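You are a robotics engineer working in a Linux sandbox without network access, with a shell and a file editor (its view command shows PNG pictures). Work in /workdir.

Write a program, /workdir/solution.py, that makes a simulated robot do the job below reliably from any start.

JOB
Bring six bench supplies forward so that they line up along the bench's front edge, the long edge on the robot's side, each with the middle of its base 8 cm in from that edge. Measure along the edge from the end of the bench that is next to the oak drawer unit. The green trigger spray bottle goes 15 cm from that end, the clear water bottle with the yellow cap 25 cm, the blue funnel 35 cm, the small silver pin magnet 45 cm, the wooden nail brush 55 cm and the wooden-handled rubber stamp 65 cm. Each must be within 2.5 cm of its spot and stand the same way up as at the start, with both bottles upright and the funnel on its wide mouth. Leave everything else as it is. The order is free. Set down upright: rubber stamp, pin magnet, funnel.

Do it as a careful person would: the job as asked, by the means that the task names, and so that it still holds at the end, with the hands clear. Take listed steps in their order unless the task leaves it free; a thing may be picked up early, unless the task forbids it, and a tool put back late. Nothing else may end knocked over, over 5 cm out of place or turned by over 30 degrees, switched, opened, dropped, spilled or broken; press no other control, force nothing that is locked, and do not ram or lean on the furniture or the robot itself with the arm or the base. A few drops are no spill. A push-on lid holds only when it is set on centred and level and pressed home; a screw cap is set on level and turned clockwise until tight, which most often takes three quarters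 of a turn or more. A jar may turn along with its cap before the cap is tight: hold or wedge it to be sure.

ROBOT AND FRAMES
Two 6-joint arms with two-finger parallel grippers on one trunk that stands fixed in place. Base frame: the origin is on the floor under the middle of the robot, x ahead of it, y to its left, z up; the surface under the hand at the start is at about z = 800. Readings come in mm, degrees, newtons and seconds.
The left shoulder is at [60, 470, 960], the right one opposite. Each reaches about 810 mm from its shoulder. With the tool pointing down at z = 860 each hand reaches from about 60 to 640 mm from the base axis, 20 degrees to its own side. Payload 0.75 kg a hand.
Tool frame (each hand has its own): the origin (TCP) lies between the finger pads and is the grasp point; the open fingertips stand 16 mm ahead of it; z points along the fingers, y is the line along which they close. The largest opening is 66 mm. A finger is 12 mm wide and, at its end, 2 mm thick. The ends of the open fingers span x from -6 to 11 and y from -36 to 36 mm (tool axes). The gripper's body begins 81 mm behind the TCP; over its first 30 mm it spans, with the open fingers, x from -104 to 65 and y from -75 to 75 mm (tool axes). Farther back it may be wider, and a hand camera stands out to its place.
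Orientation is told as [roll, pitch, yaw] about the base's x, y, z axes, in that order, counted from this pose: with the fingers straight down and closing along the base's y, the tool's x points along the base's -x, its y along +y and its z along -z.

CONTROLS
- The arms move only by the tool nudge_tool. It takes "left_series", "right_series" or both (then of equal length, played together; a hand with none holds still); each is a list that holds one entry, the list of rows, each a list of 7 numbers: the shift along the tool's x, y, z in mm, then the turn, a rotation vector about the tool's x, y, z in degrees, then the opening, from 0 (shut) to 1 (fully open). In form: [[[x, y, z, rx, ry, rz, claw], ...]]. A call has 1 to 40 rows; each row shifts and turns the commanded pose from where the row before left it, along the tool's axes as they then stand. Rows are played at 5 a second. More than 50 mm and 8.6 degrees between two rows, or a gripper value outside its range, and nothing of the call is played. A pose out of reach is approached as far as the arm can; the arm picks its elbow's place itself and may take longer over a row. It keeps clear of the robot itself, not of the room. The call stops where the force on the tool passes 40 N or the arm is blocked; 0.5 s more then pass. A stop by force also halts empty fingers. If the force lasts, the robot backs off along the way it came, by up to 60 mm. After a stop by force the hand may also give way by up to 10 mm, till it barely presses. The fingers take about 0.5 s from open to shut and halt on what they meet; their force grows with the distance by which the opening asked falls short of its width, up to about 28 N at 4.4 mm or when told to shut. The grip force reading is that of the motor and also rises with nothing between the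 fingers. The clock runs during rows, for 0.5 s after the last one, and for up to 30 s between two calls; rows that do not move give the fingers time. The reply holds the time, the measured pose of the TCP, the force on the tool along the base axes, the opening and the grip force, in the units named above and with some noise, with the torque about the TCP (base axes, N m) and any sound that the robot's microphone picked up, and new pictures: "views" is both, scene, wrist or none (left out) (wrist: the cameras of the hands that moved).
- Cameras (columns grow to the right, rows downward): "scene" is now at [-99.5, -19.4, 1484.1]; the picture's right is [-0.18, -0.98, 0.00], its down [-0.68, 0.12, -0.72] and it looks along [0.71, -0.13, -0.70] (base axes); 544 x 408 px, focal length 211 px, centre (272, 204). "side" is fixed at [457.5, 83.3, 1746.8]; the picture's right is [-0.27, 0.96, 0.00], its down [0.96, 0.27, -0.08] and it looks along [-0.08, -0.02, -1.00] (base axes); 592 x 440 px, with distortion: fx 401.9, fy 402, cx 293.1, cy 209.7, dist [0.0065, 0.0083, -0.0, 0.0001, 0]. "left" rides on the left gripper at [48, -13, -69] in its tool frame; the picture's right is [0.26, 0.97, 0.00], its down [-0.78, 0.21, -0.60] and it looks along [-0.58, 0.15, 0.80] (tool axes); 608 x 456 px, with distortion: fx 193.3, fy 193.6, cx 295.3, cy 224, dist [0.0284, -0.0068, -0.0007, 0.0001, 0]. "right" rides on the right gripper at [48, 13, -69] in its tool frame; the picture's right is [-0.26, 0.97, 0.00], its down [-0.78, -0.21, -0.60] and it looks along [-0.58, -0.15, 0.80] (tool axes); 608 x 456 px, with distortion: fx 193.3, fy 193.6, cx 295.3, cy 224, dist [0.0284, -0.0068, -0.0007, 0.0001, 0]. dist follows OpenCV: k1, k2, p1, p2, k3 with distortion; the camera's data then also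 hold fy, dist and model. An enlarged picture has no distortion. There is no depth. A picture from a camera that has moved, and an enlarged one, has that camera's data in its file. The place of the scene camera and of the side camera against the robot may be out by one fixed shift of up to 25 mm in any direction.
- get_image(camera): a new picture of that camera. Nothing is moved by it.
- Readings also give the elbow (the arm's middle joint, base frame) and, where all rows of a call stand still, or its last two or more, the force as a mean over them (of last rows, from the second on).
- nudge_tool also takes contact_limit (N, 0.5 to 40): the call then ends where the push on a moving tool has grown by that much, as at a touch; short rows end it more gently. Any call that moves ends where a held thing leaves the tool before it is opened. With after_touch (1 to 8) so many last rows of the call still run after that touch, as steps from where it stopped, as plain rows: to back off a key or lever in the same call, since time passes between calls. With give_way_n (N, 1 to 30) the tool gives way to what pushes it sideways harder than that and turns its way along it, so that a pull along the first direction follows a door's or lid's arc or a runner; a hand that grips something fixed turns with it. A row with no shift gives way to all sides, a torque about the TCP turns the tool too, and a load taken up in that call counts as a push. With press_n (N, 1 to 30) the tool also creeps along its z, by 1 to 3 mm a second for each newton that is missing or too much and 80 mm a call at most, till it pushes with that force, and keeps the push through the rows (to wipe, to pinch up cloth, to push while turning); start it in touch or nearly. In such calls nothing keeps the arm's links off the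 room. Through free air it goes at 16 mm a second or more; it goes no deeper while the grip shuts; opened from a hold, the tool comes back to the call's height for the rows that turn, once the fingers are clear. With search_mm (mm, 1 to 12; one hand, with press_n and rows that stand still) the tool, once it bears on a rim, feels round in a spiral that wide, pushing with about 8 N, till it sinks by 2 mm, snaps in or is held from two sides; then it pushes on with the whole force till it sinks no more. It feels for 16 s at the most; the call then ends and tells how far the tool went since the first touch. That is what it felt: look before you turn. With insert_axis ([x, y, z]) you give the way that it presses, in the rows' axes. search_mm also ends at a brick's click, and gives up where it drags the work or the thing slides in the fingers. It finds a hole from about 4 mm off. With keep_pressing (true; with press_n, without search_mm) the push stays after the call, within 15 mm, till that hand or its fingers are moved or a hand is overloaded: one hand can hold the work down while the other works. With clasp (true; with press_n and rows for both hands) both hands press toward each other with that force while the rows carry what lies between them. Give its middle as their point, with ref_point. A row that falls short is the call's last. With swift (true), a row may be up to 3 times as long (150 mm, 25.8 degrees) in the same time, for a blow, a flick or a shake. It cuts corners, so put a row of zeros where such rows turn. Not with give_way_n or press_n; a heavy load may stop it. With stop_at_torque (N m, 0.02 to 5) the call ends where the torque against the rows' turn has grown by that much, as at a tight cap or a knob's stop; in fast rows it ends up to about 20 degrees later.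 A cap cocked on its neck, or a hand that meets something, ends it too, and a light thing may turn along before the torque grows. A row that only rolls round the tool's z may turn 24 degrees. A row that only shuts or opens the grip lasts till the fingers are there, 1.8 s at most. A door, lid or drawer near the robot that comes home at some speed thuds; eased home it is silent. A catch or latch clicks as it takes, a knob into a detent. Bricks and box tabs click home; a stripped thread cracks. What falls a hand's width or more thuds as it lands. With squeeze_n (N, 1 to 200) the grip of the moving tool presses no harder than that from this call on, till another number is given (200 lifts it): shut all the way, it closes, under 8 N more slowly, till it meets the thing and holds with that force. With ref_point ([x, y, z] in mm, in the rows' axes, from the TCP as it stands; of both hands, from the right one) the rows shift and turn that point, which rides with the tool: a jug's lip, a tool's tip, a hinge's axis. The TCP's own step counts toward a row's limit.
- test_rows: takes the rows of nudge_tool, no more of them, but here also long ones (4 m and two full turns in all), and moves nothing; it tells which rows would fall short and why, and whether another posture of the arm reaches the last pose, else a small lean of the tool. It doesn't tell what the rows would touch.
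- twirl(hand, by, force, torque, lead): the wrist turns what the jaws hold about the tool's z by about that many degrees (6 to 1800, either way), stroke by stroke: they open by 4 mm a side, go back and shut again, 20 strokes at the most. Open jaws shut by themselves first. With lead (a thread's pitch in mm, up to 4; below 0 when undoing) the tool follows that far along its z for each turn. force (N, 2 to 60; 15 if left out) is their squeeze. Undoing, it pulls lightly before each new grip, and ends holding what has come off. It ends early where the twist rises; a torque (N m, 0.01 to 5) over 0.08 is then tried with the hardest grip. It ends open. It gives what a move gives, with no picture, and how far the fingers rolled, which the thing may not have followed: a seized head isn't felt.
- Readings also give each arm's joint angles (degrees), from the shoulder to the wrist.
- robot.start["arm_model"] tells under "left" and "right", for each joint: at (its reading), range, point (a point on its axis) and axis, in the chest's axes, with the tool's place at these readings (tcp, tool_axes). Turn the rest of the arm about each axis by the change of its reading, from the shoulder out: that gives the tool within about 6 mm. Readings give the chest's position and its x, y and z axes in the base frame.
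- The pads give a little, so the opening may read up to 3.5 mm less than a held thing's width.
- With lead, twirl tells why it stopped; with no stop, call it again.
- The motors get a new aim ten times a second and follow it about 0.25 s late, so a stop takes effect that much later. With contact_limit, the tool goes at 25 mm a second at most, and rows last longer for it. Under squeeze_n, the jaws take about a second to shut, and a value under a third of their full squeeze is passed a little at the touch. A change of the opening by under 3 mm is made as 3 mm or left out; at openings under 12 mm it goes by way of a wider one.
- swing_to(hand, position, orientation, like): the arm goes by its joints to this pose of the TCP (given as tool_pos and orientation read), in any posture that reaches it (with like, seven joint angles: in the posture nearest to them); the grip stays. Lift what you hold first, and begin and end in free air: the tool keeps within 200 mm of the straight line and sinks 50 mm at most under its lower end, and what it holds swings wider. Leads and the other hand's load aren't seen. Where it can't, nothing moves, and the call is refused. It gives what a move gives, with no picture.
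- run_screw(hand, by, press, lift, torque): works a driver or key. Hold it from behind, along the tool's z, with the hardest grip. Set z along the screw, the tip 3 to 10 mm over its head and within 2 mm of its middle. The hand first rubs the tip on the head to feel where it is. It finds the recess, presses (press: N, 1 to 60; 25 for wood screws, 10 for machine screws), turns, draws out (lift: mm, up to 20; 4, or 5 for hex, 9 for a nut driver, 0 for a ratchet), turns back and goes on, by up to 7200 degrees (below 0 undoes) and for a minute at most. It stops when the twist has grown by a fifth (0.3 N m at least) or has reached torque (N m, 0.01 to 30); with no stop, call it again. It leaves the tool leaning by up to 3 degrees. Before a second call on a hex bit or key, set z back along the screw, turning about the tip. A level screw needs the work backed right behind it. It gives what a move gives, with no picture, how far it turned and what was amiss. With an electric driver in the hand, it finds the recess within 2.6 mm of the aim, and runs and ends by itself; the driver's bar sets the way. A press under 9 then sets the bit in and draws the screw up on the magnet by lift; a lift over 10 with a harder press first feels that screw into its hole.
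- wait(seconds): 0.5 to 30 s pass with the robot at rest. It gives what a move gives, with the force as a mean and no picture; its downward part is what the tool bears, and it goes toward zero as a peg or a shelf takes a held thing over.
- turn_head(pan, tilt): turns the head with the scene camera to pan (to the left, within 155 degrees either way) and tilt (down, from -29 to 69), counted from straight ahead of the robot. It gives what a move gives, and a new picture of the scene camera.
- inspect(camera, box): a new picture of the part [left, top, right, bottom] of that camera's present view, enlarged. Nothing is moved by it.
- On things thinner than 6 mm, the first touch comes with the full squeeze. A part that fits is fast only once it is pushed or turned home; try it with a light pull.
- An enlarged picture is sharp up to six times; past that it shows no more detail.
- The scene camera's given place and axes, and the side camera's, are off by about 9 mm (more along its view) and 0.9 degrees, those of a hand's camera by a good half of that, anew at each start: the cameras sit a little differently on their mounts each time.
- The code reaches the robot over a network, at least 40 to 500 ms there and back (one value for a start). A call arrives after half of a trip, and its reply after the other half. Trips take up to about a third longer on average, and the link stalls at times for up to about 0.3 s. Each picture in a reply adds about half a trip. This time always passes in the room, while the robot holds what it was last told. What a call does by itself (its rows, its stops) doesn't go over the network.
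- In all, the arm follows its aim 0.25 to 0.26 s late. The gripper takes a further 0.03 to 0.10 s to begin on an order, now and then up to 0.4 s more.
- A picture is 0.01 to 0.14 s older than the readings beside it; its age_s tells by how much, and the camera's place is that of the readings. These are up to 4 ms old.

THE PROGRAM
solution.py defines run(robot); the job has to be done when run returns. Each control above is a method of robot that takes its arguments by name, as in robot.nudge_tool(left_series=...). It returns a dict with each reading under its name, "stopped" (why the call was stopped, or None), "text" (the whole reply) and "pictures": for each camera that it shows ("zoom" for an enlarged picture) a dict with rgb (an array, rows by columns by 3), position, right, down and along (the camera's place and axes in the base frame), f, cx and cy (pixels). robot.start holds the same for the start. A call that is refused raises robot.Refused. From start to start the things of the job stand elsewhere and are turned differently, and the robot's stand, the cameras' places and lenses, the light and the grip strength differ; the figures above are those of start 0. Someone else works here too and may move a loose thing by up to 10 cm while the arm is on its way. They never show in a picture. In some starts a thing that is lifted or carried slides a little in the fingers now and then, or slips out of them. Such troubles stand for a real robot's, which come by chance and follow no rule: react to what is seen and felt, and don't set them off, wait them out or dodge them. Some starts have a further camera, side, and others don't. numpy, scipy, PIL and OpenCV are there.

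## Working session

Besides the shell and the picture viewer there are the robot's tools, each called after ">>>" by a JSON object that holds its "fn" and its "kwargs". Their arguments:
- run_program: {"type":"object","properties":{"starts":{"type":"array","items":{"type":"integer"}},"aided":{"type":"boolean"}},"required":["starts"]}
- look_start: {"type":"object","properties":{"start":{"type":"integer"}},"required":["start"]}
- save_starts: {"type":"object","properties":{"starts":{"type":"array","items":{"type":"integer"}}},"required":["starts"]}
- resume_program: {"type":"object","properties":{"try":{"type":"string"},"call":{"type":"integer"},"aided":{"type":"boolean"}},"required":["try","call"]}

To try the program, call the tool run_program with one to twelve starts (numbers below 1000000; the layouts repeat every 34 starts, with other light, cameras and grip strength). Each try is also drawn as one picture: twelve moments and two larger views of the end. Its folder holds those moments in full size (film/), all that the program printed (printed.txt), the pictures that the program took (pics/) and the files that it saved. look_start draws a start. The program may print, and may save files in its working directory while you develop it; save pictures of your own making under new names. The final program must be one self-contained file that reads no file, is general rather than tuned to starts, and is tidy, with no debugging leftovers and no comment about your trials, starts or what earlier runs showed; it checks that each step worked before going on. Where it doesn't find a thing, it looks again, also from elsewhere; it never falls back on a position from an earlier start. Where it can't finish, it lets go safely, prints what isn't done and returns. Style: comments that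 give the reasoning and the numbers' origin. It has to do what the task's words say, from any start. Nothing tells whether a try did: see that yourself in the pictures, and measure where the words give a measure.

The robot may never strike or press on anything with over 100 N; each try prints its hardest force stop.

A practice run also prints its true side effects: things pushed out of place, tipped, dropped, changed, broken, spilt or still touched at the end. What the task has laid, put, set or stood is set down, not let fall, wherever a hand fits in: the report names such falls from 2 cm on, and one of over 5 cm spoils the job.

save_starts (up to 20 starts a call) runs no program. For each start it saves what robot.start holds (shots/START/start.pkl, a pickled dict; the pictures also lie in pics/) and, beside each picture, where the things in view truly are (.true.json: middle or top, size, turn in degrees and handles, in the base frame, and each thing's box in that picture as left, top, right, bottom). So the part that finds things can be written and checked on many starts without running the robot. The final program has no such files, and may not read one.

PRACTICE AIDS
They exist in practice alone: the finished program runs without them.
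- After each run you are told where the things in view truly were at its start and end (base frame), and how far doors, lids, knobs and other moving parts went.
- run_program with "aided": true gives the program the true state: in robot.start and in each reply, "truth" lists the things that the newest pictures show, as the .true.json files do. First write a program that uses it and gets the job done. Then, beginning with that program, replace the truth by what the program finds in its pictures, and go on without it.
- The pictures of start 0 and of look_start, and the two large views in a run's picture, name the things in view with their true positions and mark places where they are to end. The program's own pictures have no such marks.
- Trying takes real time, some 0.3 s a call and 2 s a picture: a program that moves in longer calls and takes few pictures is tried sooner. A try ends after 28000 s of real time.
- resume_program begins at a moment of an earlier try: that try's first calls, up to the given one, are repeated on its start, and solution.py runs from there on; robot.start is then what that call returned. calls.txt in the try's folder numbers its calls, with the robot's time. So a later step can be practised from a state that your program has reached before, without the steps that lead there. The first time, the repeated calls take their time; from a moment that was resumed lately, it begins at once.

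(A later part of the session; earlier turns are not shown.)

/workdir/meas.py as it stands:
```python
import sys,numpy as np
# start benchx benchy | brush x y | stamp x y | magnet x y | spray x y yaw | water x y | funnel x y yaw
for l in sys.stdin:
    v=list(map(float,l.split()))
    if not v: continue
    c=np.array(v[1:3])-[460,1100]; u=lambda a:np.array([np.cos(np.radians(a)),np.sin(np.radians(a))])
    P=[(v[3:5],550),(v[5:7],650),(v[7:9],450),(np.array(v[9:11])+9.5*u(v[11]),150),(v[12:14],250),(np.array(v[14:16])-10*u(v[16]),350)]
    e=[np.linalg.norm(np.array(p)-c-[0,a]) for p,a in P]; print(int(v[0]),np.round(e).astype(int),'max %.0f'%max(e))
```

>>> {"fn": "run_program", "kwargs": {"starts": [11322,11323,11324,11325,11326,11327,11328,11329,11330,11331,11332,11333]}}

```text
start 11322: the program ran to its end; ended at 369 s after 247 calls; force stops 0; side effects: none; picture: runs/080_start11322/film.png
truly, at the start (base frame, mm): nail brush middle [438.0, 161.0, 817.0], turned -90.0 degrees; laminate bench middle [810.0, 750.0, 400.0], turned -90.0 degrees; rubber stamp middle [488.0, 177.0, 839.0], turned -90.0 degrees; steel pin magnet middle [618.0, 276.0, 813.0], turned 164.0 degrees; trigger spray bottle middle [487.0, -179.0, 912.0], turned -90.0 degrees; water bottle middle [550.0, -10.0, 906.0], turned -90.0 degrees; funnel middle [669.0, 150.0, 862.0], turned 0.0 degrees; spray bottle trigger middle [487.0, -148.0, 980.0], turned to -0.0 degrees (shut 0.0, open 20.0); lid middle [550.0, -10.0, 1010.0], turned -90.0 degrees
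truly, at the end (base frame, mm): nail brush middle [350.0, 199.0, 817.0], turned -130.0 degrees; laminate bench middle [810.0, 750.0, 400.0], turned -90.0 degrees; rubber stamp middle [353.0, 297.0, 839.0], turned -80.0 degrees; steel pin magnet middle [350.0, 102.0, 813.0], turned 164.0 degrees; trigger spray bottle middle [355.0, -199.0, 912.0], turned -131.0 degrees; water bottle middle [352.0, -109.0, 906.0], turned -79.0 degrees; funnel middle [363.0, 5.0, 862.0], turned 0.0 degrees; spray bottle trigger middle [375.0, -176.0, 980.0], turned to -0.0 degrees (shut 0.0, open 20.0); lid middle [352.0, -109.0, 1010.0], turned -79.0 degrees; big amethyst cluster middle [612.0, 527.0, 829.0], turned -90.0 degrees; pale amethyst middle [659.0, 509.0, 829.0], turned -90.0 degrees
truly, parts that move: spray bottle trigger turns from 0 (shut) to 20 (open) degrees: -0 at the start, -0 to -0 on the way, -0 at the end

start 11323: the program ran to its end; ended at 394 s after 256 calls; force stops 0; side effects: none; picture: runs/080_start11323/film.png
truly, at the start (base frame, mm): nail brush middle [372.0, 85.0, 817.0], turned -90.0 degrees; laminate bench middle [810.0, 700.0, 400.0], turned -90.0 degrees; rubber stamp middle [585.0, 244.0, 839.0], turned -90.0 degrees; steel pin magnet middle [497.0, 188.0, 813.0], turned 177.0 degrees; trigger spray bottle middle [536.0, -201.0, 912.0], turned -90.0 degrees; water bottle middle [550.0, -60.0, 906.0], turned -90.0 degrees; funnel middle [650.0, 70.0, 862.0], turned -90.0 degrees; spray bottle trigger middle [536.0, -170.0, 980.0], turned to -0.0 degrees (shut 0.0, open 20.0); lid middle [550.0, -60.0, 1010.0], turned -90.0 degrees
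truly, at the end (base frame, mm): nail brush middle [351.0, 148.0, 817.0], turned -90.0 degrees; laminate bench middle [810.0, 700.0, 400.0], turned -90.0 degrees; rubber stamp middle [354.0, 248.0, 839.0], turned -90.0 degrees; steel pin magnet middle [351.0, 52.0, 813.0], turned -164.0 degrees; trigger spray bottle middle [356.0, -250.0, 912.0], turned -141.0 degrees; water bottle middle [351.0, -151.0, 906.0], turned -128.0 degrees; funnel middle [342.0, -53.0, 862.0], turned -140.0 degrees; spray bottle trigger middle [380.0, -231.0, 980.0], turned to -0.0 degrees (shut 0.0, open 20.0); lid middle [351.0, -151.0, 1010.0], turned -128.0 degrees; big amethyst cluster middle [612.0, 477.0, 829.0], turned -90.0 degrees; pale amethyst middle [659.0, 459.0, 829.0], turned -90.0 degrees; small bismuth bar middle [603.0, 549.0, 812.0], turned -90.0 degrees; long dark amethyst middle [655.0, 509.0, 824.0], turned -90.0 degrees; bismuth crystal middle [622.0, 556.0, 816.0], turned -90.0 degrees; green bismuth note middle [624.0, 570.0, 808.0], its own corners [[601.0, 593.0, 809.0], [596.0, 551.0, 808.0], [648.0, 543.0, 808.0], [646.0, 597.0, 808.0]], 100% lying open; small dark amethyst middle [683.0, 451.0, 818.0], turned -90.0 degrees
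truly, parts that move: spray bottle trigger turns from 0 (shut) to 20 (open) degrees: -0 at the start, -0 to -0 on the way, -0 at the end

start 11324: the program ran to its end; ended at 490 s after 270 calls; force stops 0; side effects: none; picture: runs/080_start11324/film.png
truly, at the start (base frame, mm): nail brush middle [342.0, 108.0, 817.0], turned -90.0 degrees; laminate bench middle [760.0, 700.0, 400.0], turned -90.0 degrees; rubber stamp middle [630.0, 199.0, 839.0], turned -90.0 degrees; steel pin magnet middle [431.0, 151.0, 813.0], turned -173.0 degrees; trigger spray bottle middle [504.0, -208.0, 912.0], turned -90.0 degrees; water bottle middle [494.0, -2.0, 906.0], turned -90.0 degrees; funnel middle [600.0, 70.0, 862.0], turned -90.0 degrees; lid middle [494.0, -2.0, 1010.0], turned -90.0 degrees; spray bottle trigger middle [504.0, -177.0, 980.0], turned to -0.0 degrees (shut 0.0, open 20.0)
truly, at the end (base frame, mm): nail brush middle [301.0, 149.0, 817.0], turned -90.0 degrees; laminate bench middle [760.0, 700.0, 400.0], turned -90.0 degrees; rubber stamp middle [303.0, 245.0, 839.0], turned -170.0 degrees; steel pin magnet middle [301.0, 53.0, 813.0], turned -173.0 degrees; trigger spray bottle middle [299.0, -246.0, 912.0], turned -91.0 degrees; water bottle middle [303.0, -155.0, 906.0], turned -100.0 degrees; funnel middle [295.0, -54.0, 862.0], turned -139.0 degrees; spray bottle trigger middle [300.0, -216.0, 980.0], turned to -0.0 degrees (shut 0.0, open 20.0); lid middle [303.0, -155.0, 1010.0], turned -100.0 degrees; big amethyst cluster middle [562.0, 477.0, 829.0], turned -90.0 degrees; pale amethyst middle [609.0, 459.0, 829.0], turned -90.0 degrees; long dark amethyst middle [605.0, 509.0, 824.0], turned -90.0 degrees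; bismuth crystal middle [572.0, 556.0, 816.0], turned -90.0 degrees; green bismuth note middle [574.0, 570.0, 808.0], its own corners [[551.0, 593.0, 809.0], [546.0, 551.0, 808.0], [598.0, 543.0, 808.0], [596.0, 597.0, 808.0]], 100% lying open; alabaster slab middle [609.0, 570.0, 814.0], turned -90.0 degrees; grey and purple jasper middle [669.0, 471.0, 822.0], turned -90.0 degrees
truly, parts that move: spray bottle trigger turns from 0 (shut) to 20 (open) degrees: -0 at the start, -0 to -0 on the way, -0 at the end

start 11325: the program ran to its end; ended at 427 s after 265 calls; force stops 0; side effects: none; picture: runs/080_start11325/film.png
truly, at the start (base frame, mm): nail brush middle [515.0, 187.0, 817.0], turned -90.0 degrees; laminate bench middle [810.0, 750.0, 400.0], turned -90.0 degrees; rubber stamp middle [491.0, 383.0, 839.0], turned -90.0 degrees; steel pin magnet middle [506.0, 272.0, 813.0], turned -30.0 degrees; trigger spray bottle middle [463.0, -109.0, 912.0], turned -90.0 degrees; water bottle middle [550.0, -10.0, 906.0], turned -90.0 degrees; funnel middle [650.0, 120.0, 862.0], turned -90.0 degrees; spray bottle trigger middle [463.0, -78.0, 980.0], turned to -0.0 degrees (shut 0.0, open 20.0); lid middle [550.0, -10.0, 1010.0], turned -90.0 degrees; big amethyst cluster middle [612.0, 527.0, 829.0], turned -90.0 degrees; pale amethyst middle [659.0, 509.0, 829.0], turned -90.0 degrees; small dark amethyst middle [683.0, 501.0, 818.0], turned -90.0 degrees
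truly, at the end (base frame, mm): nail brush middle [352.0, 201.0, 817.0], turned -90.0 degrees; laminate bench middle [810.0, 750.0, 400.0], turned -90.0 degrees; rubber stamp middle [354.0, 299.0, 839.0], turned -90.0 degrees; steel pin magnet middle [351.0, 100.0, 813.0], turned -1.0 degrees; trigger spray bottle middle [352.0, -199.0, 912.0], turned -91.0 degrees; water bottle middle [354.0, -104.0, 906.0], turned -131.0 degrees; funnel middle [347.0, -1.0, 862.0], turned -140.0 degrees; spray bottle trigger middle [353.0, -168.0, 980.0], turned to -0.0 degrees (shut 0.0, open 20.0); lid middle [354.0, -104.0, 1010.0], turned -131.0 degrees; big amethyst cluster middle [612.0, 527.0, 829.0], turned -90.0 degrees; pale amethyst middle [659.0, 509.0, 829.0], turned -90.0 degrees; small bismuth bar middle [603.0, 599.0, 812.0], turned -90.0 degrees; long dark amethyst middle [655.0, 559.0, 824.0], turned -90.0 degrees; bismuth crystal middle [622.0, 606.0, 816.0], turned -90.0 degrees; small dark amethyst middle [683.0, 501.0, 818.0], turned -90.0 degrees
truly, parts that move: spray bottle trigger turns from 0 (shut) to 20 (open) degrees: -0 at the start, -0 to -0 on the way, -0 at the end
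Setback: the pin magnet is not where it was.

start 11326: the program ran to its end; ended at 399 s after 255 calls; force stops 0; side effects: none; picture: runs/080_start11326/film.png
truly, at the start (base frame, mm): nail brush middle [360.0, 48.0, 817.0], turned -90.0 degrees; laminate bench middle [810.0, 700.0, 400.0], turned -90.0 degrees; rubber stamp middle [581.0, 361.0, 839.0], turned -90.0 degrees; steel pin magnet middle [444.0, 208.0, 813.0], turned -151.0 degrees; trigger spray bottle middle [597.0, -244.0, 912.0], turned -90.0 degrees; water bottle middle [550.0, -60.0, 906.0], turned -90.0 degrees; funnel middle [650.0, 70.0, 862.0], turned -90.0 degrees; lid middle [550.0, -60.0, 1010.0], turned -90.0 degrees; spray bottle trigger middle [597.0, -213.0, 980.0], turned to -0.0 degrees (shut 0.0, open 20.0); big amethyst cluster middle [612.0, 477.0, 829.0], turned -90.0 degrees; pale amethyst middle [659.0, 459.0, 829.0], turned -90.0 degrees
truly, at the end (base frame, mm): nail brush middle [352.0, 147.0, 817.0], turned -100.0 degrees; laminate bench middle [810.0, 700.0, 400.0], turned -90.0 degrees; rubber stamp middle [352.0, 248.0, 839.0], turned -91.0 degrees; steel pin magnet middle [351.0, 52.0, 813.0], turned -132.0 degrees; trigger spray bottle middle [358.0, -252.0, 912.0], turned -170.0 degrees; water bottle middle [350.0, -158.0, 906.0], turned -101.0 degrees; funnel middle [341.0, -53.0, 862.0], turned -140.0 degrees; spray bottle trigger middle [388.0, -247.0, 980.0], turned to -0.0 degrees (shut 0.0, open 20.0); lid middle [350.0, -158.0, 1010.0], turned -101.0 degrees; big amethyst cluster middle [612.0, 477.0, 829.0], turned -90.0 degrees; pale amethyst middle [659.0, 459.0, 829.0], turned -90.0 degrees; long dark amethyst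 middle [655.0, 509.0, 824.0], turned -90.0 degrees
truly, parts that move: spray bottle trigger turns from 0 (shut) to 20 (open) degrees: -0 at the start, -0 to -0 on the way, -0 at the end

start 11327: the program ran to its end; ended at 478 s after 293 calls; force stops 0; side effects: none; picture: runs/080_start11327/film.png
truly, at the start (base frame, mm): nail brush middle [411.0, 138.0, 817.0], turned -90.0 degrees; laminate bench middle [810.0, 750.0, 400.0], turned -90.0 degrees; rubber stamp middle [606.0, 404.0, 839.0], turned -90.0 degrees; steel pin magnet middle [478.0, 120.0, 813.0], turned 123.0 degrees; trigger spray bottle middle [623.0, -160.0, 912.0], turned -90.0 degrees; water bottle middle [550.0, -10.0, 906.0], turned -90.0 degrees; funnel middle [650.0, 120.0, 862.0], turned -90.0 degrees; lid middle [550.0, -10.0, 1010.0], turned -90.0 degrees; spray bottle trigger middle [623.0, -129.0, 980.0], turned to -0.0 degrees (shut 0.0, open 20.0); big amethyst cluster middle [612.0, 527.0, 829.0], turned -90.0 degrees
truly, at the end (base frame, mm): nail brush middle [350.0, 198.0, 817.0], turned -51.0 degrees; laminate bench middle [810.0, 750.0, 400.0], turned -90.0 degrees; rubber stamp middle [352.0, 297.0, 839.0], turned -101.0 degrees; steel pin magnet middle [349.0, 100.0, 813.0], turned 130.0 degrees; trigger spray bottle middle [360.0, -201.0, 912.0], turned -160.0 degrees; water bottle middle [349.0, -108.0, 906.0], turned -80.0 degrees; funnel middle [344.0, -4.0, 862.0], turned -139.0 degrees; spray bottle trigger middle [389.0, -190.0, 980.0], turned to -0.0 degrees (shut 0.0, open 20.0); lid middle [349.0, -108.0, 1010.0], turned -80.0 degrees; big amethyst cluster middle [612.0, 527.0, 829.0], turned -90.0 degrees; pale amethyst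 middle [659.0, 509.0, 829.0], turned -90.0 degrees; long dark amethyst middle [655.0, 559.0, 824.0], turned -90.0 degrees; bismuth crystal middle [622.0, 606.0, 816.0], turned -90.0 degrees
truly, parts that move: spray bottle trigger turns from 0 (shut) to 20 (open) degrees: -0 at the start, -0 to -0 on the way, -0 at the end; ultrasonic bath timer knob turns from 0 (shut) to 270 (open) degrees: 0 at the start, 0 to 0 on the way, 0 at the end; ultrasonic bath power button slides from 0 (shut) to 2 (open) mm: -0 at the start, -0 to -0 on the way, -0 at the end

start 11328: the program ran to its end; ended at 508 s after 302 calls; force stops 0; side effects: none; picture: runs/080_start11328/film.png
truly, at the start (base frame, mm): nail brush middle [564.0, 19.0, 817.0], turned -90.0 degrees; laminate bench middle [860.0, 800.0, 400.0], turned -90.0 degrees; rubber stamp middle [618.0, 328.0, 839.0], turned -90.0 degrees; steel pin magnet middle [553.0, 296.0, 813.0], turned 108.0 degrees; trigger spray bottle middle [518.0, -123.0, 912.0], turned -90.0 degrees; water bottle middle [627.0, 48.0, 906.0], turned 180.0 degrees; funnel middle [700.0, 170.0, 862.0], turned -90.0 degrees; lid middle [627.0, 48.0, 1010.0], turned 180.0 degrees; spray bottle trigger middle [518.0, -92.0, 980.0], turned to -0.0 degrees (shut 0.0, open 20.0)
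truly, at the end (base frame, mm): nail brush middle [405.0, 247.0, 817.0], turned 8.0 degrees; laminate bench middle [860.0, 800.0, 400.0], turned -90.0 degrees; rubber stamp middle [401.0, 349.0, 839.0], turned -90.0 degrees; steel pin magnet middle [406.0, 149.0, 813.0], turned 109.0 degrees; trigger spray bottle middle [405.0, -150.0, 912.0], turned -132.0 degrees; water bottle middle [407.0, -54.0, 906.0], turned 119.0 degrees; funnel middle [394.0, 52.0, 862.0], turned -142.0 degrees; spray bottle trigger middle [426.0, -127.0, 980.0], turned to -0.0 degrees (shut 0.0, open 20.0); lid middle [407.0, -54.0, 1010.0], turned 119.0 degrees; big amethyst cluster middle [662.0, 577.0, 829.0], turned -90.0 degrees
truly, parts that move: spray bottle trigger turns from 0 (shut) to 20 (open) degrees: -0 at the start, -0 to -0 on the way, -0 at the end

start 11329: the program ran to its end; ended at 398 s after 252 calls; force stops 0; side effects: none; picture: runs/080_start11329/film.png
truly, at the start (base frame, mm): nail brush middle [354.0, 69.0, 817.0], turned -90.0 degrees; laminate bench middle [760.0, 700.0, 400.0], turned -90.0 degrees; rubber stamp middle [528.0, 318.0, 839.0], turned -90.0 degrees; steel pin magnet middle [394.0, 154.0, 813.0], turned -39.0 degrees; trigger spray bottle middle [443.0, -260.0, 912.0], turned -90.0 degrees; water bottle middle [500.0, -60.0, 906.0], turned -90.0 degrees; funnel middle [600.0, 70.0, 862.0], turned -90.0 degrees; spray bottle trigger middle [443.0, -229.0, 980.0], turned to -0.0 degrees (shut 0.0, open 20.0); lid middle [500.0, -60.0, 1010.0], turned -90.0 degrees
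truly, at the end (base frame, mm): nail brush middle [301.0, 148.0, 817.0], turned -80.0 degrees; laminate bench middle [760.0, 700.0, 400.0], turned -90.0 degrees; rubber stamp middle [306.0, 247.0, 839.0], turned -88.0 degrees; steel pin magnet middle [303.0, 54.0, 813.0], turned -17.0 degrees; trigger spray bottle middle [297.0, -251.0, 912.0], turned -91.0 degrees; water bottle middle [312.0, -157.0, 906.0], turned -119.0 degrees; funnel middle [296.0, -52.0, 862.0], turned -140.0 degrees; spray bottle trigger middle [298.0, -220.0, 980.0], turned to -0.0 degrees (shut 0.0, open 20.0); lid middle [312.0, -157.0, 1010.0], turned -119.0 degrees; big amethyst cluster middle [562.0, 477.0, 829.0], turned -90.0 degrees; pale amethyst middle [609.0, 459.0, 829.0], turned -90.0 degrees; long dark amethyst middle [605.0, 509.0, 824.0], turned -90.0 degrees; alabaster slab middle [609.0, 570.0, 814.0], turned -90.0 degrees; peach stilbite on basalt middle [568.0, 632.0, 820.0], turned -90.0 degrees; grey and purple jasper middle [669.0, 472.0, 822.0], turned -90.0 degrees; white magnesite slab middle [633.0, 575.0, 815.0], turned -90.0 degrees
truly, parts that move: spray bottle trigger turns from 0 (shut) to 20 (open) degrees: -0 at the start, -0 to -0 on the way, -0 at the end

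start 11330: the program ran to its end; ended at 483 s after 319 calls; force stops 0; side effects: none; picture: runs/080_start11330/film.png
truly, at the start (base frame, mm): nail brush middle [352.0, 225.0, 817.0], turned -90.0 degrees; laminate bench middle [760.0, 800.0, 400.0], turned -90.0 degrees; rubber stamp middle [640.0, 332.0, 839.0], turned -90.0 degrees; steel pin magnet middle [490.0, 338.0, 813.0], turned -45.0 degrees; trigger spray bottle middle [428.0, -35.0, 912.0], turned -90.0 degrees; water bottle middle [500.0, 40.0, 906.0], turned -90.0 degrees; funnel middle [598.0, 171.0, 862.0], turned -180.0 degrees; spray bottle trigger middle [428.0, -4.0, 980.0], turned to -0.0 degrees (shut 0.0, open 20.0); lid middle [500.0, 40.0, 1010.0], turned -90.0 degrees
truly, at the end (base frame, mm): nail brush middle [302.0, 246.0, 817.0], turned -90.0 degrees; laminate bench middle [760.0, 800.0, 400.0], turned -90.0 degrees; rubber stamp middle [302.0, 350.0, 839.0], turned -121.0 degrees; steel pin magnet middle [301.0, 152.0, 813.0], turned -46.0 degrees; trigger spray bottle middle [300.0, -144.0, 912.0], turned -91.0 degrees; water bottle middle [300.0, -53.0, 906.0], turned -130.0 degrees; funnel middle [292.0, 53.0, 862.0], turned -177.0 degrees; spray bottle trigger middle [301.0, -114.0, 980.0], turned to -0.0 degrees (shut 0.0, open 20.0); big amethyst cluster middle [562.0, 577.0, 829.0], turned -90.0 degrees; pale amethyst middle [609.0, 559.0, 829.0], turned -90.0 degrees; long dark amethyst middle [605.0, 609.0, 824.0], turned -90.0 degrees; lid middle [300.0, -53.0, 1010.0], turned -130.0 degrees; small bismuth bar middle [553.0, 649.0, 812.0], turned -90.0 degrees; bismuth crystal middle [572.0, 656.0, 816.0], turned -90.0 degrees
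truly, parts that move: spray bottle trigger turns from 0 (shut) to 20 (open) degrees: -0 at the start, -0 to -0 on the way, -0 at the end
Setback: the spray bottle has slid in the fingers.
Setback: the funnel is not where it was.
Setback: the funnel has slid in the fingers.

start 11331: the program ran to its end; ended at 551 s after 324 calls; force stops 0; side effects: none; picture: runs/080_start11331/film.png
truly, at the start (base frame, mm): nail brush middle [440.0, 159.0, 817.0], turned -90.0 degrees; laminate bench middle [860.0, 800.0, 400.0], turned -90.0 degrees; rubber stamp middle [585.0, 191.0, 839.0], turned -90.0 degrees; steel pin magnet middle [627.0, 270.0, 813.0], turned -161.0 degrees; trigger spray bottle middle [498.0, -7.0, 912.0], turned -90.0 degrees; water bottle middle [600.0, 40.0, 906.0], turned -90.0 degrees; funnel middle [700.0, 170.0, 862.0], turned -90.0 degrees; spray bottle trigger middle [498.0, 24.0, 980.0], turned to -0.0 degrees (shut 0.0, open 20.0); lid middle [600.0, 40.0, 1010.0], turned -90.0 degrees; big amethyst cluster middle [662.0, 577.0, 829.0], turned -90.0 degrees; pale amethyst middle [709.0, 559.0, 829.0], turned -90.0 degrees
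truly, at the end (base frame, mm): nail brush middle [401.0, 250.0, 817.0], turned -90.0 degrees; laminate bench middle [860.0, 800.0, 400.0], turned -90.0 degrees; rubber stamp middle [401.0, 351.0, 839.0], turned -90.0 degrees; steel pin magnet middle [399.0, 150.0, 813.0], turned -113.0 degrees; trigger spray bottle middle [411.0, -148.0, 912.0], turned -160.0 degrees; water bottle middle [399.0, -52.0, 906.0], turned -140.0 degrees; funnel middle [395.0, 48.0, 862.0], turned -140.0 degrees; spray bottle trigger middle [439.0, -137.0, 980.0], turned to -0.0 degrees (shut 0.0, open 20.0); lid middle [399.0, -52.0, 1010.0], turned -140.0 degrees
truly, parts that move: spray bottle trigger turns from 0 (shut) to 20 (open) degrees: -0 at the start, -0 to -0 on the way, -0 at the end
Setback: the pin magnet is not where it was.

start 11332: the program ran to its end; ended at 441 s after 239 calls; force stops 0; side effects: none; picture: runs/080_start11332/film.png
truly, at the start (base frame, mm): nail brush middle [406.0, 47.0, 817.0], turned -90.0 degrees; laminate bench middle [760.0, 700.0, 400.0], turned -90.0 degrees; rubber stamp middle [405.0, 325.0, 839.0], turned -90.0 degrees; steel pin magnet middle [620.0, 189.0, 813.0], turned -11.0 degrees; trigger spray bottle middle [509.0, -146.0, 912.0], turned -90.0 degrees; water bottle middle [385.0, -99.0, 906.0], turned -180.0 degrees; funnel middle [600.0, 70.0, 862.0], turned -90.0 degrees; lid middle [385.0, -99.0, 1010.0], turned -180.0 degrees; spray bottle trigger middle [509.0, -115.0, 980.0], turned to -0.0 degrees (shut 0.0, open 20.0); big amethyst cluster middle [562.0, 477.0, 829.0], turned -90.0 degrees; pale amethyst middle [609.0, 459.0, 829.0], turned -90.0 degrees; measuring jug middle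 [700.0, -270.0, 872.0], turned -90.0 degrees; small dark amethyst middle [633.0, 451.0, 818.0], turned -90.0 degrees; long dark amethyst middle [605.0, 509.0, 824.0], turned -90.0 degrees; field-found quartz middle [746.0, 246.0, 818.0], turned -90.0 degrees; field-found fluorite middle [748.0, 155.0, 818.0], turned -90.0 degrees
truly, at the end (base frame, mm): nail brush middle [302.0, 149.0, 817.0], turned 48.0 degrees; laminate bench middle [760.0, 700.0, 400.0], turned -90.0 degrees; rubber stamp middle [301.0, 248.0, 839.0], turned -91.0 degrees; steel pin magnet middle [302.0, 54.0, 813.0], turned -41.0 degrees; trigger spray bottle middle [303.0, -244.0, 912.0], turned -92.0 degrees; water bottle middle [302.0, -151.0, 906.0], turned -179.0 degrees; funnel middle [293.0, -54.0, 862.0], turned -139.0 degrees; spray bottle trigger middle [304.0, -213.0, 980.0], turned to -0.0 degrees (shut 0.0, open 20.0); lid middle [302.0, -151.0, 1010.0], turned -179.0 degrees; big amethyst cluster middle [562.0, 477.0, 829.0], turned -90.0 degrees; pale amethyst middle [609.0, 459.0, 829.0], turned -90.0 degrees; small bismuth bar middle [553.0, 549.0, 812.0], turned -90.0 degrees; long dark amethyst middle [605.0, 509.0, 824.0], turned -90.0 degrees; bismuth crystal middle [572.0, 556.0, 816.0], turned -90.0 degrees; small dark amethyst middle [633.0, 451.0, 818.0], turned -90.0 degrees; green bismuth note middle [574.0, 570.0, 808.0], its own corners [[551.0, 593.0, 809.0], [546.0, 551.0, 808.0], [598.0, 543.0, 808.0], [596.0, 598.0, 808.0]], 100% lying open
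truly, parts that move: spray bottle trigger turns from 0 (shut) to 20 (open) degrees: -0 at the start, -0 to -0 on the way, -0 at the end

start 11333: the program ran to its end; ended at 371 s after 296 calls; force stops 0; side effects: none; picture: runs/080_start11333/film.png
truly, at the start (base frame, mm): nail brush middle [368.0, 43.0, 817.0], turned -90.0 degrees; laminate bench middle [810.0, 750.0, 400.0], turned -90.0 degrees; rubber stamp middle [462.0, 409.0, 839.0], turned -90.0 degrees; steel pin magnet middle [630.0, 241.0, 813.0], turned -155.0 degrees; trigger spray bottle middle [528.0, -136.0, 912.0], turned -90.0 degrees; water bottle middle [550.0, -10.0, 906.0], turned -90.0 degrees; funnel middle [635.0, 126.0, 862.0], turned 90.0 degrees; spray bottle trigger middle [528.0, -105.0, 980.0], turned to -0.0 degrees (shut 0.0, open 20.0); lid middle [550.0, -10.0, 1010.0], turned -90.0 degrees
truly, at the end (base frame, mm): nail brush middle [352.0, 198.0, 817.0], turned -90.0 degrees; laminate bench middle [810.0, 750.0, 400.0], turned -90.0 degrees; rubber stamp middle [352.0, 297.0, 839.0], turned -91.0 degrees; steel pin magnet middle [349.0, 104.0, 813.0], turned 175.0 degrees; trigger spray bottle middle [359.0, -197.0, 912.0], turned -131.0 degrees; water bottle middle [349.0, -102.0, 906.0], turned -80.0 degrees; funnel middle [356.0, 14.0, 862.0], turned 50.0 degrees; spray bottle trigger middle [379.0, -174.0, 980.0], turned to -0.0 degrees (shut 0.0, open 20.0); lid middle [349.0, -102.0, 1010.0], turned -80.0 degrees; big amethyst cluster middle [612.0, 527.0, 829.0], turned -90.0 degrees; pale amethyst middle [659.0, 509.0, 829.0], turned -90.0 degrees; long dark amethyst middle [655.0, 559.0, 824.0], turned -90.0 degrees
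truly, parts that move: spray bottle trigger turns from 0 (shut) to 20 (open) degrees: -0 at the start, -0 to -0 on the way, -0 at the end
```

```bash
cd /workdir && python3 meas.py <<'E' | tee -a m080.txt
11322 810 750 350 199 353 297 350 102 355 -199 -131 352 -109 363 5 0
11323 810 700 351 148 354 248 351 52 356 -250 -141 351 -151 342 -53 -140
11324 760 700 301 149 303 245 301 53 299 -246 -91 303 -155 295 -54 -139
11325 810 750 352 201 354 299 351 100 352 -199 -91 354 -104 347 -1 -140
11326 810 700 352 147 352 248 351 52 358 -252 -170 350 -158 341 -53 -140
11327 810 750 350 198 352 297 349 100 360 -201 -160 349 -108 344 -4 -139
11328 860 800 405 247 401 349 406 149 405 -150 -132 407 -54 394 52 -142
11329 760 700 301 148 306 247 303 54 297 -251 -91 312 -157 296 -52 -140
11330 760 800 302 246 302 350 301 152 300 -144 -91 300 -53 292 53 -177
11331 860 800 401 250 401 351 399 150 411 -148 -160 399 -52 395 48 -140
11332 760 700 302 149 301 248 302 54 303 -244 -92 302 -151 293 -54 -139
11333 810 750 352 198 352 297 349 104 359 -197 -131 349 -102 356 14 50
E
```

```text
11322 [1 4 2 6 9 6] max 9
11323 [2 4 2 6 1 3] max 6
11324 [1 6 3 6 6 4] max 6
11325 [2 4 1 9 6 7] max 9
11326 [4 3 2 4 8 4] max 8
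11327 [2 4 1 4 8 3] max 8
11328 [6 1 6 7 8 8] max 8
11329 [ 2  7  5 11 14  6] max 14
11330 [4 2 2 4 3 4] max 4
11331 [1 1 1 2 2 5] max 5
11332 [2 2 4 4 2 3] max 4
11333 [3 4 4 5 2 6] max 6
```

>>> {"fn": "run_program", "kwargs": {"starts": [11334,11335,11336,11337,11338,11339,11340,11341,11342,11343,11344]}}

```text
start 11334: the program ran to its end; ended at 403 s after 260 calls; force stops 0; side effects: none; picture: runs/081_start11334/film.png
truly, at the start (base frame, mm): nail brush middle [489.0, 215.0, 817.0], turned -90.0 degrees; laminate bench middle [810.0, 800.0, 400.0], turned -90.0 degrees; rubber stamp middle [652.0, 344.0, 839.0], turned -90.0 degrees; steel pin magnet middle [440.0, 254.0, 813.0], turned -24.0 degrees; trigger spray bottle middle [492.0, -54.0, 912.0], turned -90.0 degrees; water bottle middle [504.0, 48.0, 906.0], turned 90.0 degrees; funnel middle [650.0, 170.0, 862.0], turned -90.0 degrees; spray bottle trigger middle [492.0, -23.0, 980.0], turned to -0.0 degrees (shut 0.0, open 20.0); lid middle [504.0, 48.0, 1010.0], turned 90.0 degrees; measuring jug middle [750.0, -170.0, 872.0], turned -90.0 degrees
truly, at the end (base frame, mm): nail brush middle [351.0, 249.0, 817.0], turned -50.0 degrees; laminate bench middle [810.0, 800.0, 400.0], turned -90.0 degrees; rubber stamp middle [354.0, 348.0, 839.0], turned -90.0 degrees; steel pin magnet middle [351.0, 152.0, 813.0], turned -23.0 degrees; trigger spray bottle middle [361.0, -151.0, 912.0], turned -160.0 degrees; water bottle middle [346.0, -51.0, 906.0], turned 80.0 degrees; funnel middle [343.0, 47.0, 862.0], turned -137.0 degrees; spray bottle trigger middle [390.0, -140.0, 980.0], turned to -0.0 degrees (shut 0.0, open 20.0); lid middle [346.0, -51.0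, 1010.0], turned 80.0 degrees; big amethyst cluster middle [612.0, 577.0, 829.0], turned -90.0 degrees; pale amethyst middle [659.0, 559.0, 829.0], turned -90.0 degrees
truly, parts that move: spray bottle trigger turns from 0 (shut) to 20 (open) degrees: -0 at the start, -0 to -0 on the way, -0 at the end
Setback: the nail brush is not where it was.

start 11335: the program ran to its end; ended at 469 s after 308 calls; force stops 0; side effects: none; picture: runs/081_start11335/film.png
truly, at the start (base frame, mm): nail brush middle [363.0, 58.0, 817.0], turned -90.0 degrees; laminate bench middle [810.0, 750.0, 400.0], turned -90.0 degrees; rubber stamp middle [531.0, 232.0, 839.0], turned -90.0 degrees; steel pin magnet middle [531.0, 158.0, 813.0], turned -23.0 degrees; trigger spray bottle middle [630.0, -146.0, 912.0], turned -90.0 degrees; water bottle middle [493.0, -53.0, 906.0], turned -89.0 degrees; funnel middle [650.0, 120.0, 862.0], turned -90.0 degrees; lid middle [493.0, -53.0, 1010.0], turned -89.0 degrees; spray bottle trigger middle [630.0, -115.0, 980.0], turned to -0.0 degrees (shut 0.0, open 20.0)
truly, at the end (base frame, mm): nail brush middle [352.0, 199.0, 817.0], turned -90.0 degrees; laminate bench middle [810.0, 750.0, 400.0], turned -90.0 degrees; rubber stamp middle [352.0, 299.0, 839.0], turned -90.0 degrees; steel pin magnet middle [352.0, 105.0, 813.0], turned -33.0 degrees; trigger spray bottle middle [361.0, -199.0, 912.0], turned -159.0 degrees; water bottle middle [350.0, -104.0, 906.0], turned -99.0 degrees; funnel middle [344.0, -4.0, 862.0], turned -139.0 degrees; spray bottle trigger middle [390.0, -189.0, 980.0], turned to -0.0 degrees (shut 0.0, open 20.0); lid middle [350.0, -104.0, 1010.0], turned -99.0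 degrees; big amethyst cluster middle [612.0, 527.0, 829.0], turned -90.0 degrees; pale amethyst middle [659.0, 509.0, 829.0], turned -90.0 degrees; small bismuth bar middle [603.0, 599.0, 812.0], turned -90.0 degrees; long dark amethyst middle [655.0, 559.0, 824.0], turned -90.0 degrees; bismuth crystal middle [622.0, 606.0, 816.0], turned -90.0 degrees
truly, parts that move: spray bottle trigger turns from 0 (shut) to 20 (open) degrees: -0 at the start, -0 to -0 on the way, -0 at the end; ultrasonic bath timer knob turns from 0 (shut) to 270 (open) degrees: 0 at the start, 0 to 0 on the way, 0 at the end

start 11336: the program ran to its end; ended at 491 s after 262 calls; force stops 0; side effects: none; picture: runs/081_start11336/film.png
truly, at the start (base frame, mm): nail brush middle [390.0, 12.0, 817.0], turned -90.0 degrees; laminate bench middle [810.0, 700.0, 400.0], turned -90.0 degrees; rubber stamp middle [676.0, 272.0, 839.0], turned -90.0 degrees; steel pin magnet middle [617.0, 253.0, 813.0], turned -26.0 degrees; trigger spray bottle middle [538.0, -265.0, 912.0], turned -90.0 degrees; water bottle middle [465.0, -112.0, 906.0], turned 179.0 degrees; funnel middle [650.0, 70.0, 862.0], turned -90.0 degrees; lid middle [465.0, -112.0, 1010.0], turned 179.0 degrees; spray bottle trigger middle [538.0, -234.0, 980.0], turned to -0.0 degrees (shut 0.0, open 20.0)
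truly, at the end (base frame, mm): nail brush middle [352.0, 148.0, 817.0], turned -90.0 degrees; laminate bench middle [810.0, 700.0, 400.0], turned -90.0 degrees; rubber stamp middle [352.0, 248.0, 839.0], turned -160.0 degrees; steel pin magnet middle [351.0, 55.0, 813.0], turned -76.0 degrees; trigger spray bottle middle [354.0, -249.0, 912.0], turned -131.0 degrees; water bottle middle [346.0, -159.0, 906.0], turned -179.0 degrees; funnel middle [343.0, -53.0, 862.0], turned -140.0 degrees; spray bottle trigger middle [374.0, -226.0, 980.0], turned to -0.0 degrees (shut 0.0, open 20.0); lid middle [346.0, -159.0, 1010.0], turned -179.0 degrees; big amethyst cluster middle [612.0, 477.0, 829.0], turned -90.0 degrees; pale amethyst middle [659.0, 459.0, 829.0], turned -90.0 degrees; long dark amethyst middle [655.0, 509.0, 824.0], turned -90.0 degrees
truly, parts that move: spray bottle trigger turns from 0 (shut) to 20 (open) degrees: -0 at the start, -0 to -0 on the way, -0 at the end
Setback: the water bottle has followed a finger.

start 11337: the program ran to its end; ended at 423 s after 268 calls; force stops 0; side effects: none; picture: runs/081_start11337/film.png
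truly, at the start (base frame, mm): nail brush middle [477.0, 128.0, 817.0], turned -90.0 degrees; laminate bench middle [860.0, 750.0, 400.0], turned -90.0 degrees; rubber stamp middle [540.0, 287.0, 839.0], turned -90.0 degrees; steel pin magnet middle [530.0, 175.0, 813.0], turned 42.0 degrees; trigger spray bottle middle [505.0, -181.0, 912.0], turned -90.0 degrees; water bottle middle [600.0, -10.0, 906.0], turned -90.0 degrees; funnel middle [700.0, 120.0, 862.0], turned -90.0 degrees; spray bottle trigger middle [505.0, -150.0, 980.0], turned to -0.0 degrees (shut 0.0, open 20.0); lid middle [600.0, -10.0, 1010.0], turned -90.0 degrees
truly, at the end (base frame, mm): nail brush middle [401.0, 199.0, 817.0], turned -108.0 degrees; laminate bench middle [860.0, 750.0, 400.0], turned -90.0 degrees; rubber stamp middle [403.0, 298.0, 839.0], turned -170.0 degrees; steel pin magnet middle [401.0, 102.0, 813.0], turned 33.0 degrees; trigger spray bottle middle [407.0, -196.0, 912.0], turned -132.0 degrees; water bottle middle [400.0, -101.0, 906.0], turned -81.0 degrees; funnel middle [396.0, 1.0, 862.0], turned -136.0 degrees; spray bottle trigger middle [427.0, -173.0, 980.0], turned to -0.0 degrees (shut 0.0, open 20.0); lid middle [400.0, -101.0, 1010.0], turned -81.0 degrees; big amethyst cluster middle [662.0, 527.0, 829.0], turned -90.0 degrees; pale amethyst middle [709.0, 509.0, 829.0], turned -90.0 degrees
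truly, parts that move: spray bottle trigger turns from 0 (shut) to 20 (open) degrees: -0 at the start, -0 to -0 on the way, -0 at the end

start 11338: the program ran to its end; ended at 475 s after 304 calls; force stops 0; side effects: none; picture: runs/081_start11338/film.png
truly, at the start (base frame, mm): nail brush middle [458.0, -42.0, 817.0], turned -90.0 degrees; laminate bench middle [810.0, 750.0, 400.0], turned -90.0 degrees; rubber stamp middle [468.0, 169.0, 839.0], turned -90.0 degrees; steel pin magnet middle [619.0, 243.0, 813.0], turned 104.0 degrees; trigger spray bottle middle [566.0, -227.0, 912.0], turned -90.0 degrees; water bottle middle [550.0, -10.0, 906.0], turned -90.0 degrees; funnel middle [650.0, 120.0, 862.0], turned -90.0 degrees; lid middle [550.0, -10.0, 1010.0], turned -90.0 degrees; spray bottle trigger middle [566.0, -196.0, 980.0], turned to -0.0 degrees (shut 0.0, open 20.0)
truly, at the end (base frame, mm): nail brush middle [353.0, 197.0, 817.0], turned -2.0 degrees; laminate bench middle [810.0, 750.0, 400.0], turned -90.0 degrees; rubber stamp middle [354.0, 297.0, 839.0], turned -89.0 degrees; steel pin magnet middle [350.0, 101.0, 813.0], turned 111.0 degrees; trigger spray bottle middle [362.0, -201.0, 912.0], turned -159.0 degrees; water bottle middle [351.0, -105.0, 906.0], turned -61.0 degrees; funnel middle [344.0, -5.0, 862.0], turned -140.0 degrees; spray bottle trigger middle [391.0, -191.0, 980.0], turned to -0.0 degrees (shut 0.0, open 20.0); lid middle [351.0, -105.0, 1010.0], turned -61.0 degrees; big amethyst cluster middle [612.0, 527.0, 829.0], turned -90.0 degrees; pale amethyst middle [659.0, 509.0, 829.0], turned -90.0 degrees; small bismuth bar middle [603.0, 599.0, 812.0], turned -90.0 degrees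; long dark amethyst middle [655.0, 559.0, 824.0], turned -90.0 degrees; small dark amethyst middle [683.0, 501.0, 818.0], turned -90.0 degrees; bismuth crystal middle [622.0, 606.0, 816.0], turned -90.0 degrees
truly, parts that move: spray bottle trigger turns from 0 (shut) to 20 (open) degrees: -0 at the start, -0 to -0 on the way, -0 at the end

start 11339: the program ran to its end; ended at 458 s after 317 calls; force stops 0; side effects: none; picture: runs/081_start11339/film.png
truly, at the start (base frame, mm): nail brush middle [415.0, 89.0, 817.0], turned -90.0 degrees; laminate bench middle [810.0, 800.0, 400.0], turned -90.0 degrees; rubber stamp middle [603.0, 379.0, 839.0], turned -90.0 degrees; steel pin magnet middle [518.0, 144.0, 813.0], turned 27.0 degrees; trigger spray bottle middle [447.0, -124.0, 912.0], turned -90.0 degrees; water bottle middle [619.0, 10.0, 906.0], turned 90.0 degrees; funnel middle [650.0, 170.0, 862.0], turned -90.0 degrees; spray bottle trigger middle [447.0, -93.0, 980.0], turned to -0.0 degrees (shut 0.0, open 20.0); lid middle [619.0, 10.0, 1010.0], turned 90.0 degrees
truly, at the end (base frame, mm): nail brush middle [352.0, 250.0, 817.0], turned -90.0 degrees; laminate bench middle [810.0, 800.0, 400.0], turned -90.0 degrees; rubber stamp middle [351.0, 351.0, 839.0], turned -90.0 degrees; steel pin magnet middle [353.0, 153.0, 813.0], turned 26.0 degrees; trigger spray bottle middle [353.0, -145.0, 912.0], turned -90.0 degrees; water bottle middle [354.0, -56.0, 906.0], turned 21.0 degrees; funnel middle [360.0, 49.0, 862.0], turned -41.0 degrees; spray bottle trigger middle [353.0, -115.0, 980.0], turned to -0.0 degrees (shut 0.0, open 20.0); lid middle [354.0, -56.0, 1010.0], turned 21.0 degrees; big amethyst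 cluster middle [612.0, 577.0, 829.0], turned -90.0 degrees; pale amethyst middle [659.0, 559.0, 829.0], turned -90.0 degrees
truly, parts that move: spray bottle trigger turns from 0 (shut) to 20 (open) degrees: -0 at the start, -0 to -0 on the way, -0 at the end
Setback: the pin magnet is not where it was.

start 11340: the program ran to its end; ended at 441 s after 273 calls; force stops 0; side effects: none; picture: runs/081_start11340/film.png
truly, at the start (base frame, mm): nail brush middle [414.0, 105.0, 817.0], turned -90.0 degrees; laminate bench middle [860.0, 800.0, 400.0], turned -90.0 degrees; rubber stamp middle [594.0, 357.0, 839.0], turned -90.0 degrees; steel pin magnet middle [527.0, 301.0, 813.0], turned -119.0 degrees; trigger spray bottle middle [498.0, -129.0, 912.0], turned -90.0 degrees; water bottle middle [600.0, 40.0, 906.0], turned -90.0 degrees; funnel middle [700.0, 170.0, 862.0], turned -90.0 degrees; spray bottle trigger middle [498.0, -98.0, 980.0], turned to -0.0 degrees (shut 0.0, open 20.0); lid middle [600.0, 40.0, 1010.0], turned -90.0 degrees
truly, at the end (base frame, mm): nail brush middle [403.0, 249.0, 817.0], turned -90.0 degrees; laminate bench middle [860.0, 800.0, 400.0], turned -90.0 degrees; rubber stamp middle [403.0, 349.0, 839.0], turned -91.0 degrees; steel pin magnet middle [401.0, 151.0, 813.0], turned -118.0 degrees; trigger spray bottle middle [400.0, -151.0, 912.0], turned -91.0 degrees; water bottle middle [405.0, -52.0, 906.0], turned -139.0 degrees; funnel middle [410.0, 48.0, 862.0], turned -40.0 degrees; spray bottle trigger middle [401.0, -120.0, 980.0], turned to -0.0 degrees (shut 0.0, open 20.0); lid middle [405.0, -52.0, 1010.0], turned -139.0 degrees
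truly, parts that move: spray bottle trigger turns from 0 (shut) to 20 (open) degrees: -0 at the start, -0 to -0 on the way, -0 at the end
Setback: the nail brush is not where it was.

start 11341: the program ran to its end; ended at 489 s after 307 calls; force stops 11, the hardest at 40 N; side effects: none; picture: runs/081_start11341/film.png
truly, at the start (base frame, mm): nail brush middle [357.0, 107.0, 817.0], turned -90.0 degrees; laminate bench middle [810.0, 750.0, 400.0], turned -90.0 degrees; rubber stamp middle [433.0, 369.0, 839.0], turned -90.0 degrees; steel pin magnet middle [652.0, 120.0, 813.0], turned -98.0 degrees; trigger spray bottle middle [474.0, -88.0, 912.0], turned -90.0 degrees; water bottle middle [550.0, -10.0, 906.0], turned -90.0 degrees; funnel middle [641.0, 241.0, 862.0], turned -180.0 degrees; spray bottle trigger middle [474.0, -57.0, 980.0], turned to -0.0 degrees (shut 0.0, open 20.0); lid middle [550.0, -10.0, 1010.0], turned -90.0 degrees
truly, at the end (base frame, mm): nail brush middle [353.0, 195.0, 817.0], turned -90.0 degrees; laminate bench middle [810.0, 750.0, 400.0], turned -90.0 degrees; rubber stamp middle [351.0, 295.0, 839.0], turned -90.0 degrees; steel pin magnet middle [350.0, 101.0, 813.0], turned -87.0 degrees; trigger spray bottle middle [351.0, -200.0, 913.0], turned -91.0 degrees; water bottle middle [363.0, -102.0, 906.0], turned -158.0 degrees; funnel middle [340.0, 4.0, 862.0], turned 175.0 degrees; spray bottle trigger middle [352.0, -169.0, 981.0], turned to -0.0 degrees (shut 0.0, open 20.0); lid middle [363.0, -102.0, 1010.0], turned -158.0 degrees; big amethyst cluster middle [612.0, 527.0, 829.0], turned -90.0 degrees; pale amethyst middle [659.0, 509.0, 829.0], turned -90.0 degrees; small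 bismuth bar middle [603.0, 599.0, 812.0], turned -90.0 degrees; long dark amethyst middle [655.0, 559.0, 824.0], turned -90.0 degrees; bismuth crystal middle [622.0, 606.0, 816.0], turned -90.0 degrees; small dark amethyst middle [683.0, 501.0, 818.0], turned -90.0 degrees; green bismuth note middle [624.0, 620.0, 808.0], its own corners [[601.0, 643.0, 809.0], [596.0, 601.0, 808.0], [648.0, 593.0, 808.0], [646.0, 648.0, 808.0]], 100% lying open
truly, parts that move: spray bottle trigger turns from 0 (shut) to 20 (open) degrees: -0 at the start, -0 to -0 on the way, -0 at the end
Setback: the left arm is stopped again and again.
Setback: the left arm is stopped again and again.
Setback: the left arm is stopped again and again.

start 11342: the program ran to its end; ended at 480 s after 271 calls; force stops 0; side effects: none; picture: runs/081_start11342/film.png
truly, at the start (base frame, mm): nail brush middle [534.0, 247.0, 817.0], turned -90.0 degrees; laminate bench middle [810.0, 800.0, 400.0], turned -90.0 degrees; rubber stamp middle [492.0, 400.0, 839.0], turned -90.0 degrees; steel pin magnet middle [584.0, 387.0, 813.0], turned -39.0 degrees; trigger spray bottle middle [488.0, -74.0, 912.0], turned -90.0 degrees; water bottle middle [550.0, 40.0, 906.0], turned -90.0 degrees; funnel middle [638.0, 195.0, 862.0], turned 0.0 degrees; spray bottle trigger middle [488.0, -43.0, 980.0], turned to -0.0 degrees (shut 0.0, open 20.0); lid middle [550.0, 40.0, 1010.0], turned -90.0 degrees; big amethyst cluster middle [612.0, 577.0, 829.0], turned -90.0 degrees; pale amethyst middle [659.0, 559.0, 829.0], turned -90.0 degrees; long dark amethyst middle [655.0, 609.0, 824.0], turned -90.0 degrees; grey and purple jasper middle [719.0, 572.0, 822.0], turned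 -90.0 degrees
truly, at the end (base frame, mm): nail brush middle [351.0, 251.0, 817.0], turned -128.0 degrees; laminate bench middle [810.0, 800.0, 400.0], turned -90.0 degrees; rubber stamp middle [353.0, 352.0, 839.0], turned -91.0 degrees; steel pin magnet middle [353.0, 156.0, 813.0], turned -52.0 degrees; trigger spray bottle middle [358.0, -149.0, 912.0], turned -150.0 degrees; water bottle middle [351.0, -50.0, 906.0], turned -83.0 degrees; funnel middle [359.0, 51.0, 862.0], turned -32.0 degrees; spray bottle trigger middle [385.0, -134.0, 980.0], turned to -0.0 degrees (shut 0.0, open 20.0); big amethyst cluster middle [612.0, 577.0, 829.0], turned -90.0 degrees; pale amethyst middle [659.0, 559.0, 829.0], turned -90.0 degrees; lid middle [351.0, -50.0, 1010.0], turned -83.0 degrees
truly, parts that move: spray bottle trigger turns from 0 (shut) to 20 (open) degrees: -0 at the start, -0 to -0 on the way, -0 at the end
Setback: the pin magnet is not where it was.

start 11343: the program ran to its end; ended at 431 s after 256 calls; force stops 0; side effects: none; picture: runs/081_start11343/film.png
truly, at the start (base frame, mm): nail brush middle [455.0, 158.0, 817.0], turned -90.0 degrees; laminate bench middle [860.0, 800.0, 400.0], turned -90.0 degrees; rubber stamp middle [541.0, 350.0, 839.0], turned -90.0 degrees; steel pin magnet middle [501.0, 234.0, 813.0], turned 133.0 degrees; trigger spray bottle middle [568.0, -130.0, 912.0], turned -90.0 degrees; water bottle middle [617.0, 35.0, 906.0], turned 1.0 degrees; funnel middle [700.0, 170.0, 862.0], turned -90.0 degrees; spray bottle trigger middle [568.0, -99.0, 980.0], turned to -0.0 degrees (shut 0.0, open 20.0); lid middle [617.0, 35.0, 1010.0], turned 1.0 degrees
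truly, at the end (base frame, mm): nail brush middle [403.0, 249.0, 817.0], turned -89.0 degrees; laminate bench middle [860.0, 800.0, 400.0], turned -90.0 degrees; rubber stamp middle [402.0, 351.0, 839.0], turned -91.0 degrees; steel pin magnet middle [402.0, 156.0, 813.0], turned 136.0 degrees; trigger spray bottle middle [415.0, -152.0, 912.0], turned -160.0 degrees; water bottle middle [400.0, -62.0, 906.0], turned 20.0 degrees; funnel middle [408.0, 47.0, 862.0], turned -41.0 degrees; spray bottle trigger middle [444.0, -142.0, 980.0], turned to -0.0 degrees (shut 0.0, open 20.0); lid middle [400.0, -62.0, 1010.0], turned 20.0 degrees
truly, parts that move: spray bottle trigger turns from 0 (shut) to 20 (open) degrees: -0 at the start, -0 to -0 on the way, -0 at the end
Setback: the water bottle has followed a finger.

start 11344: the program ran to its end; ended at 440 s after 267 calls; force stops 0; side effects: none; picture: runs/081_start11344/film.png
truly, at the start (base frame, mm): nail brush middle [546.0, 53.0, 817.0], turned -90.0 degrees; laminate bench middle [810.0, 700.0, 400.0], turned -90.0 degrees; rubber stamp middle [520.0, 314.0, 839.0], turned -90.0 degrees; steel pin magnet middle [444.0, 46.0, 813.0], turned -125.0 degrees; trigger spray bottle middle [465.0, -113.0, 912.0], turned -90.0 degrees; water bottle middle [550.0, -60.0, 906.0], turned -90.0 degrees; funnel middle [650.0, 70.0, 862.0], turned -90.0 degrees; spray bottle trigger middle [465.0, -82.0, 980.0], turned to -0.0 degrees (shut 0.0, open 20.0); lid middle [550.0, -60.0, 1010.0], turned -90.0 degrees
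truly, at the end (base frame, mm): nail brush middle [353.0, 148.0, 817.0], turned 45.0 degrees; laminate bench middle [810.0, 700.0, 400.0], turned -90.0 degrees; rubber stamp middle [353.0, 243.0, 839.0], turned -91.0 degrees; steel pin magnet middle [348.0, 49.0, 813.0], turned -126.0 degrees; trigger spray bottle middle [355.0, -249.0, 912.0], turned -131.0 degrees; water bottle middle [346.0, -151.0, 906.0], turned -149.0 degrees; funnel middle [343.0, -52.0, 862.0], turned -137.0 degrees; spray bottle trigger middle [375.0, -226.0, 980.0], turned to -0.0 degrees (shut 0.0, open 20.0); lid middle [346.0, -151.0, 1010.0], turned -149.0 degrees; big amethyst cluster middle [612.0, 477.0, 829.0], turned -90.0 degrees; pale amethyst middle [659.0, 459.0, 829.0], turned -90.0 degrees; small bismuth bar middle [603.0, 549.0, 812.0], turned -90.0 degrees; long dark amethyst middle [655.0, 509.0, 824.0], turned -90.0 degrees; bismuth crystal middle [622.0, 556.0, 816.0], turned -90.0 degrees; green bismuth note middle [624.0, 570.0, 808.0], its own corners [[601.0, 593.0, 809.0], [596.0, 551.0, 808.0], [648.0, 543.0, 808.0], [646.0, 598.0, 808.0]], 100% lying open; small dark amethyst middle [683.0, 451.0, 818.0], turned -90.0 degrees
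truly, parts that move: spray bottle trigger turns from 0 (shut) to 20 (open) degrees: -0 at the start, -0 to -0 on the way, -0 at the end
```

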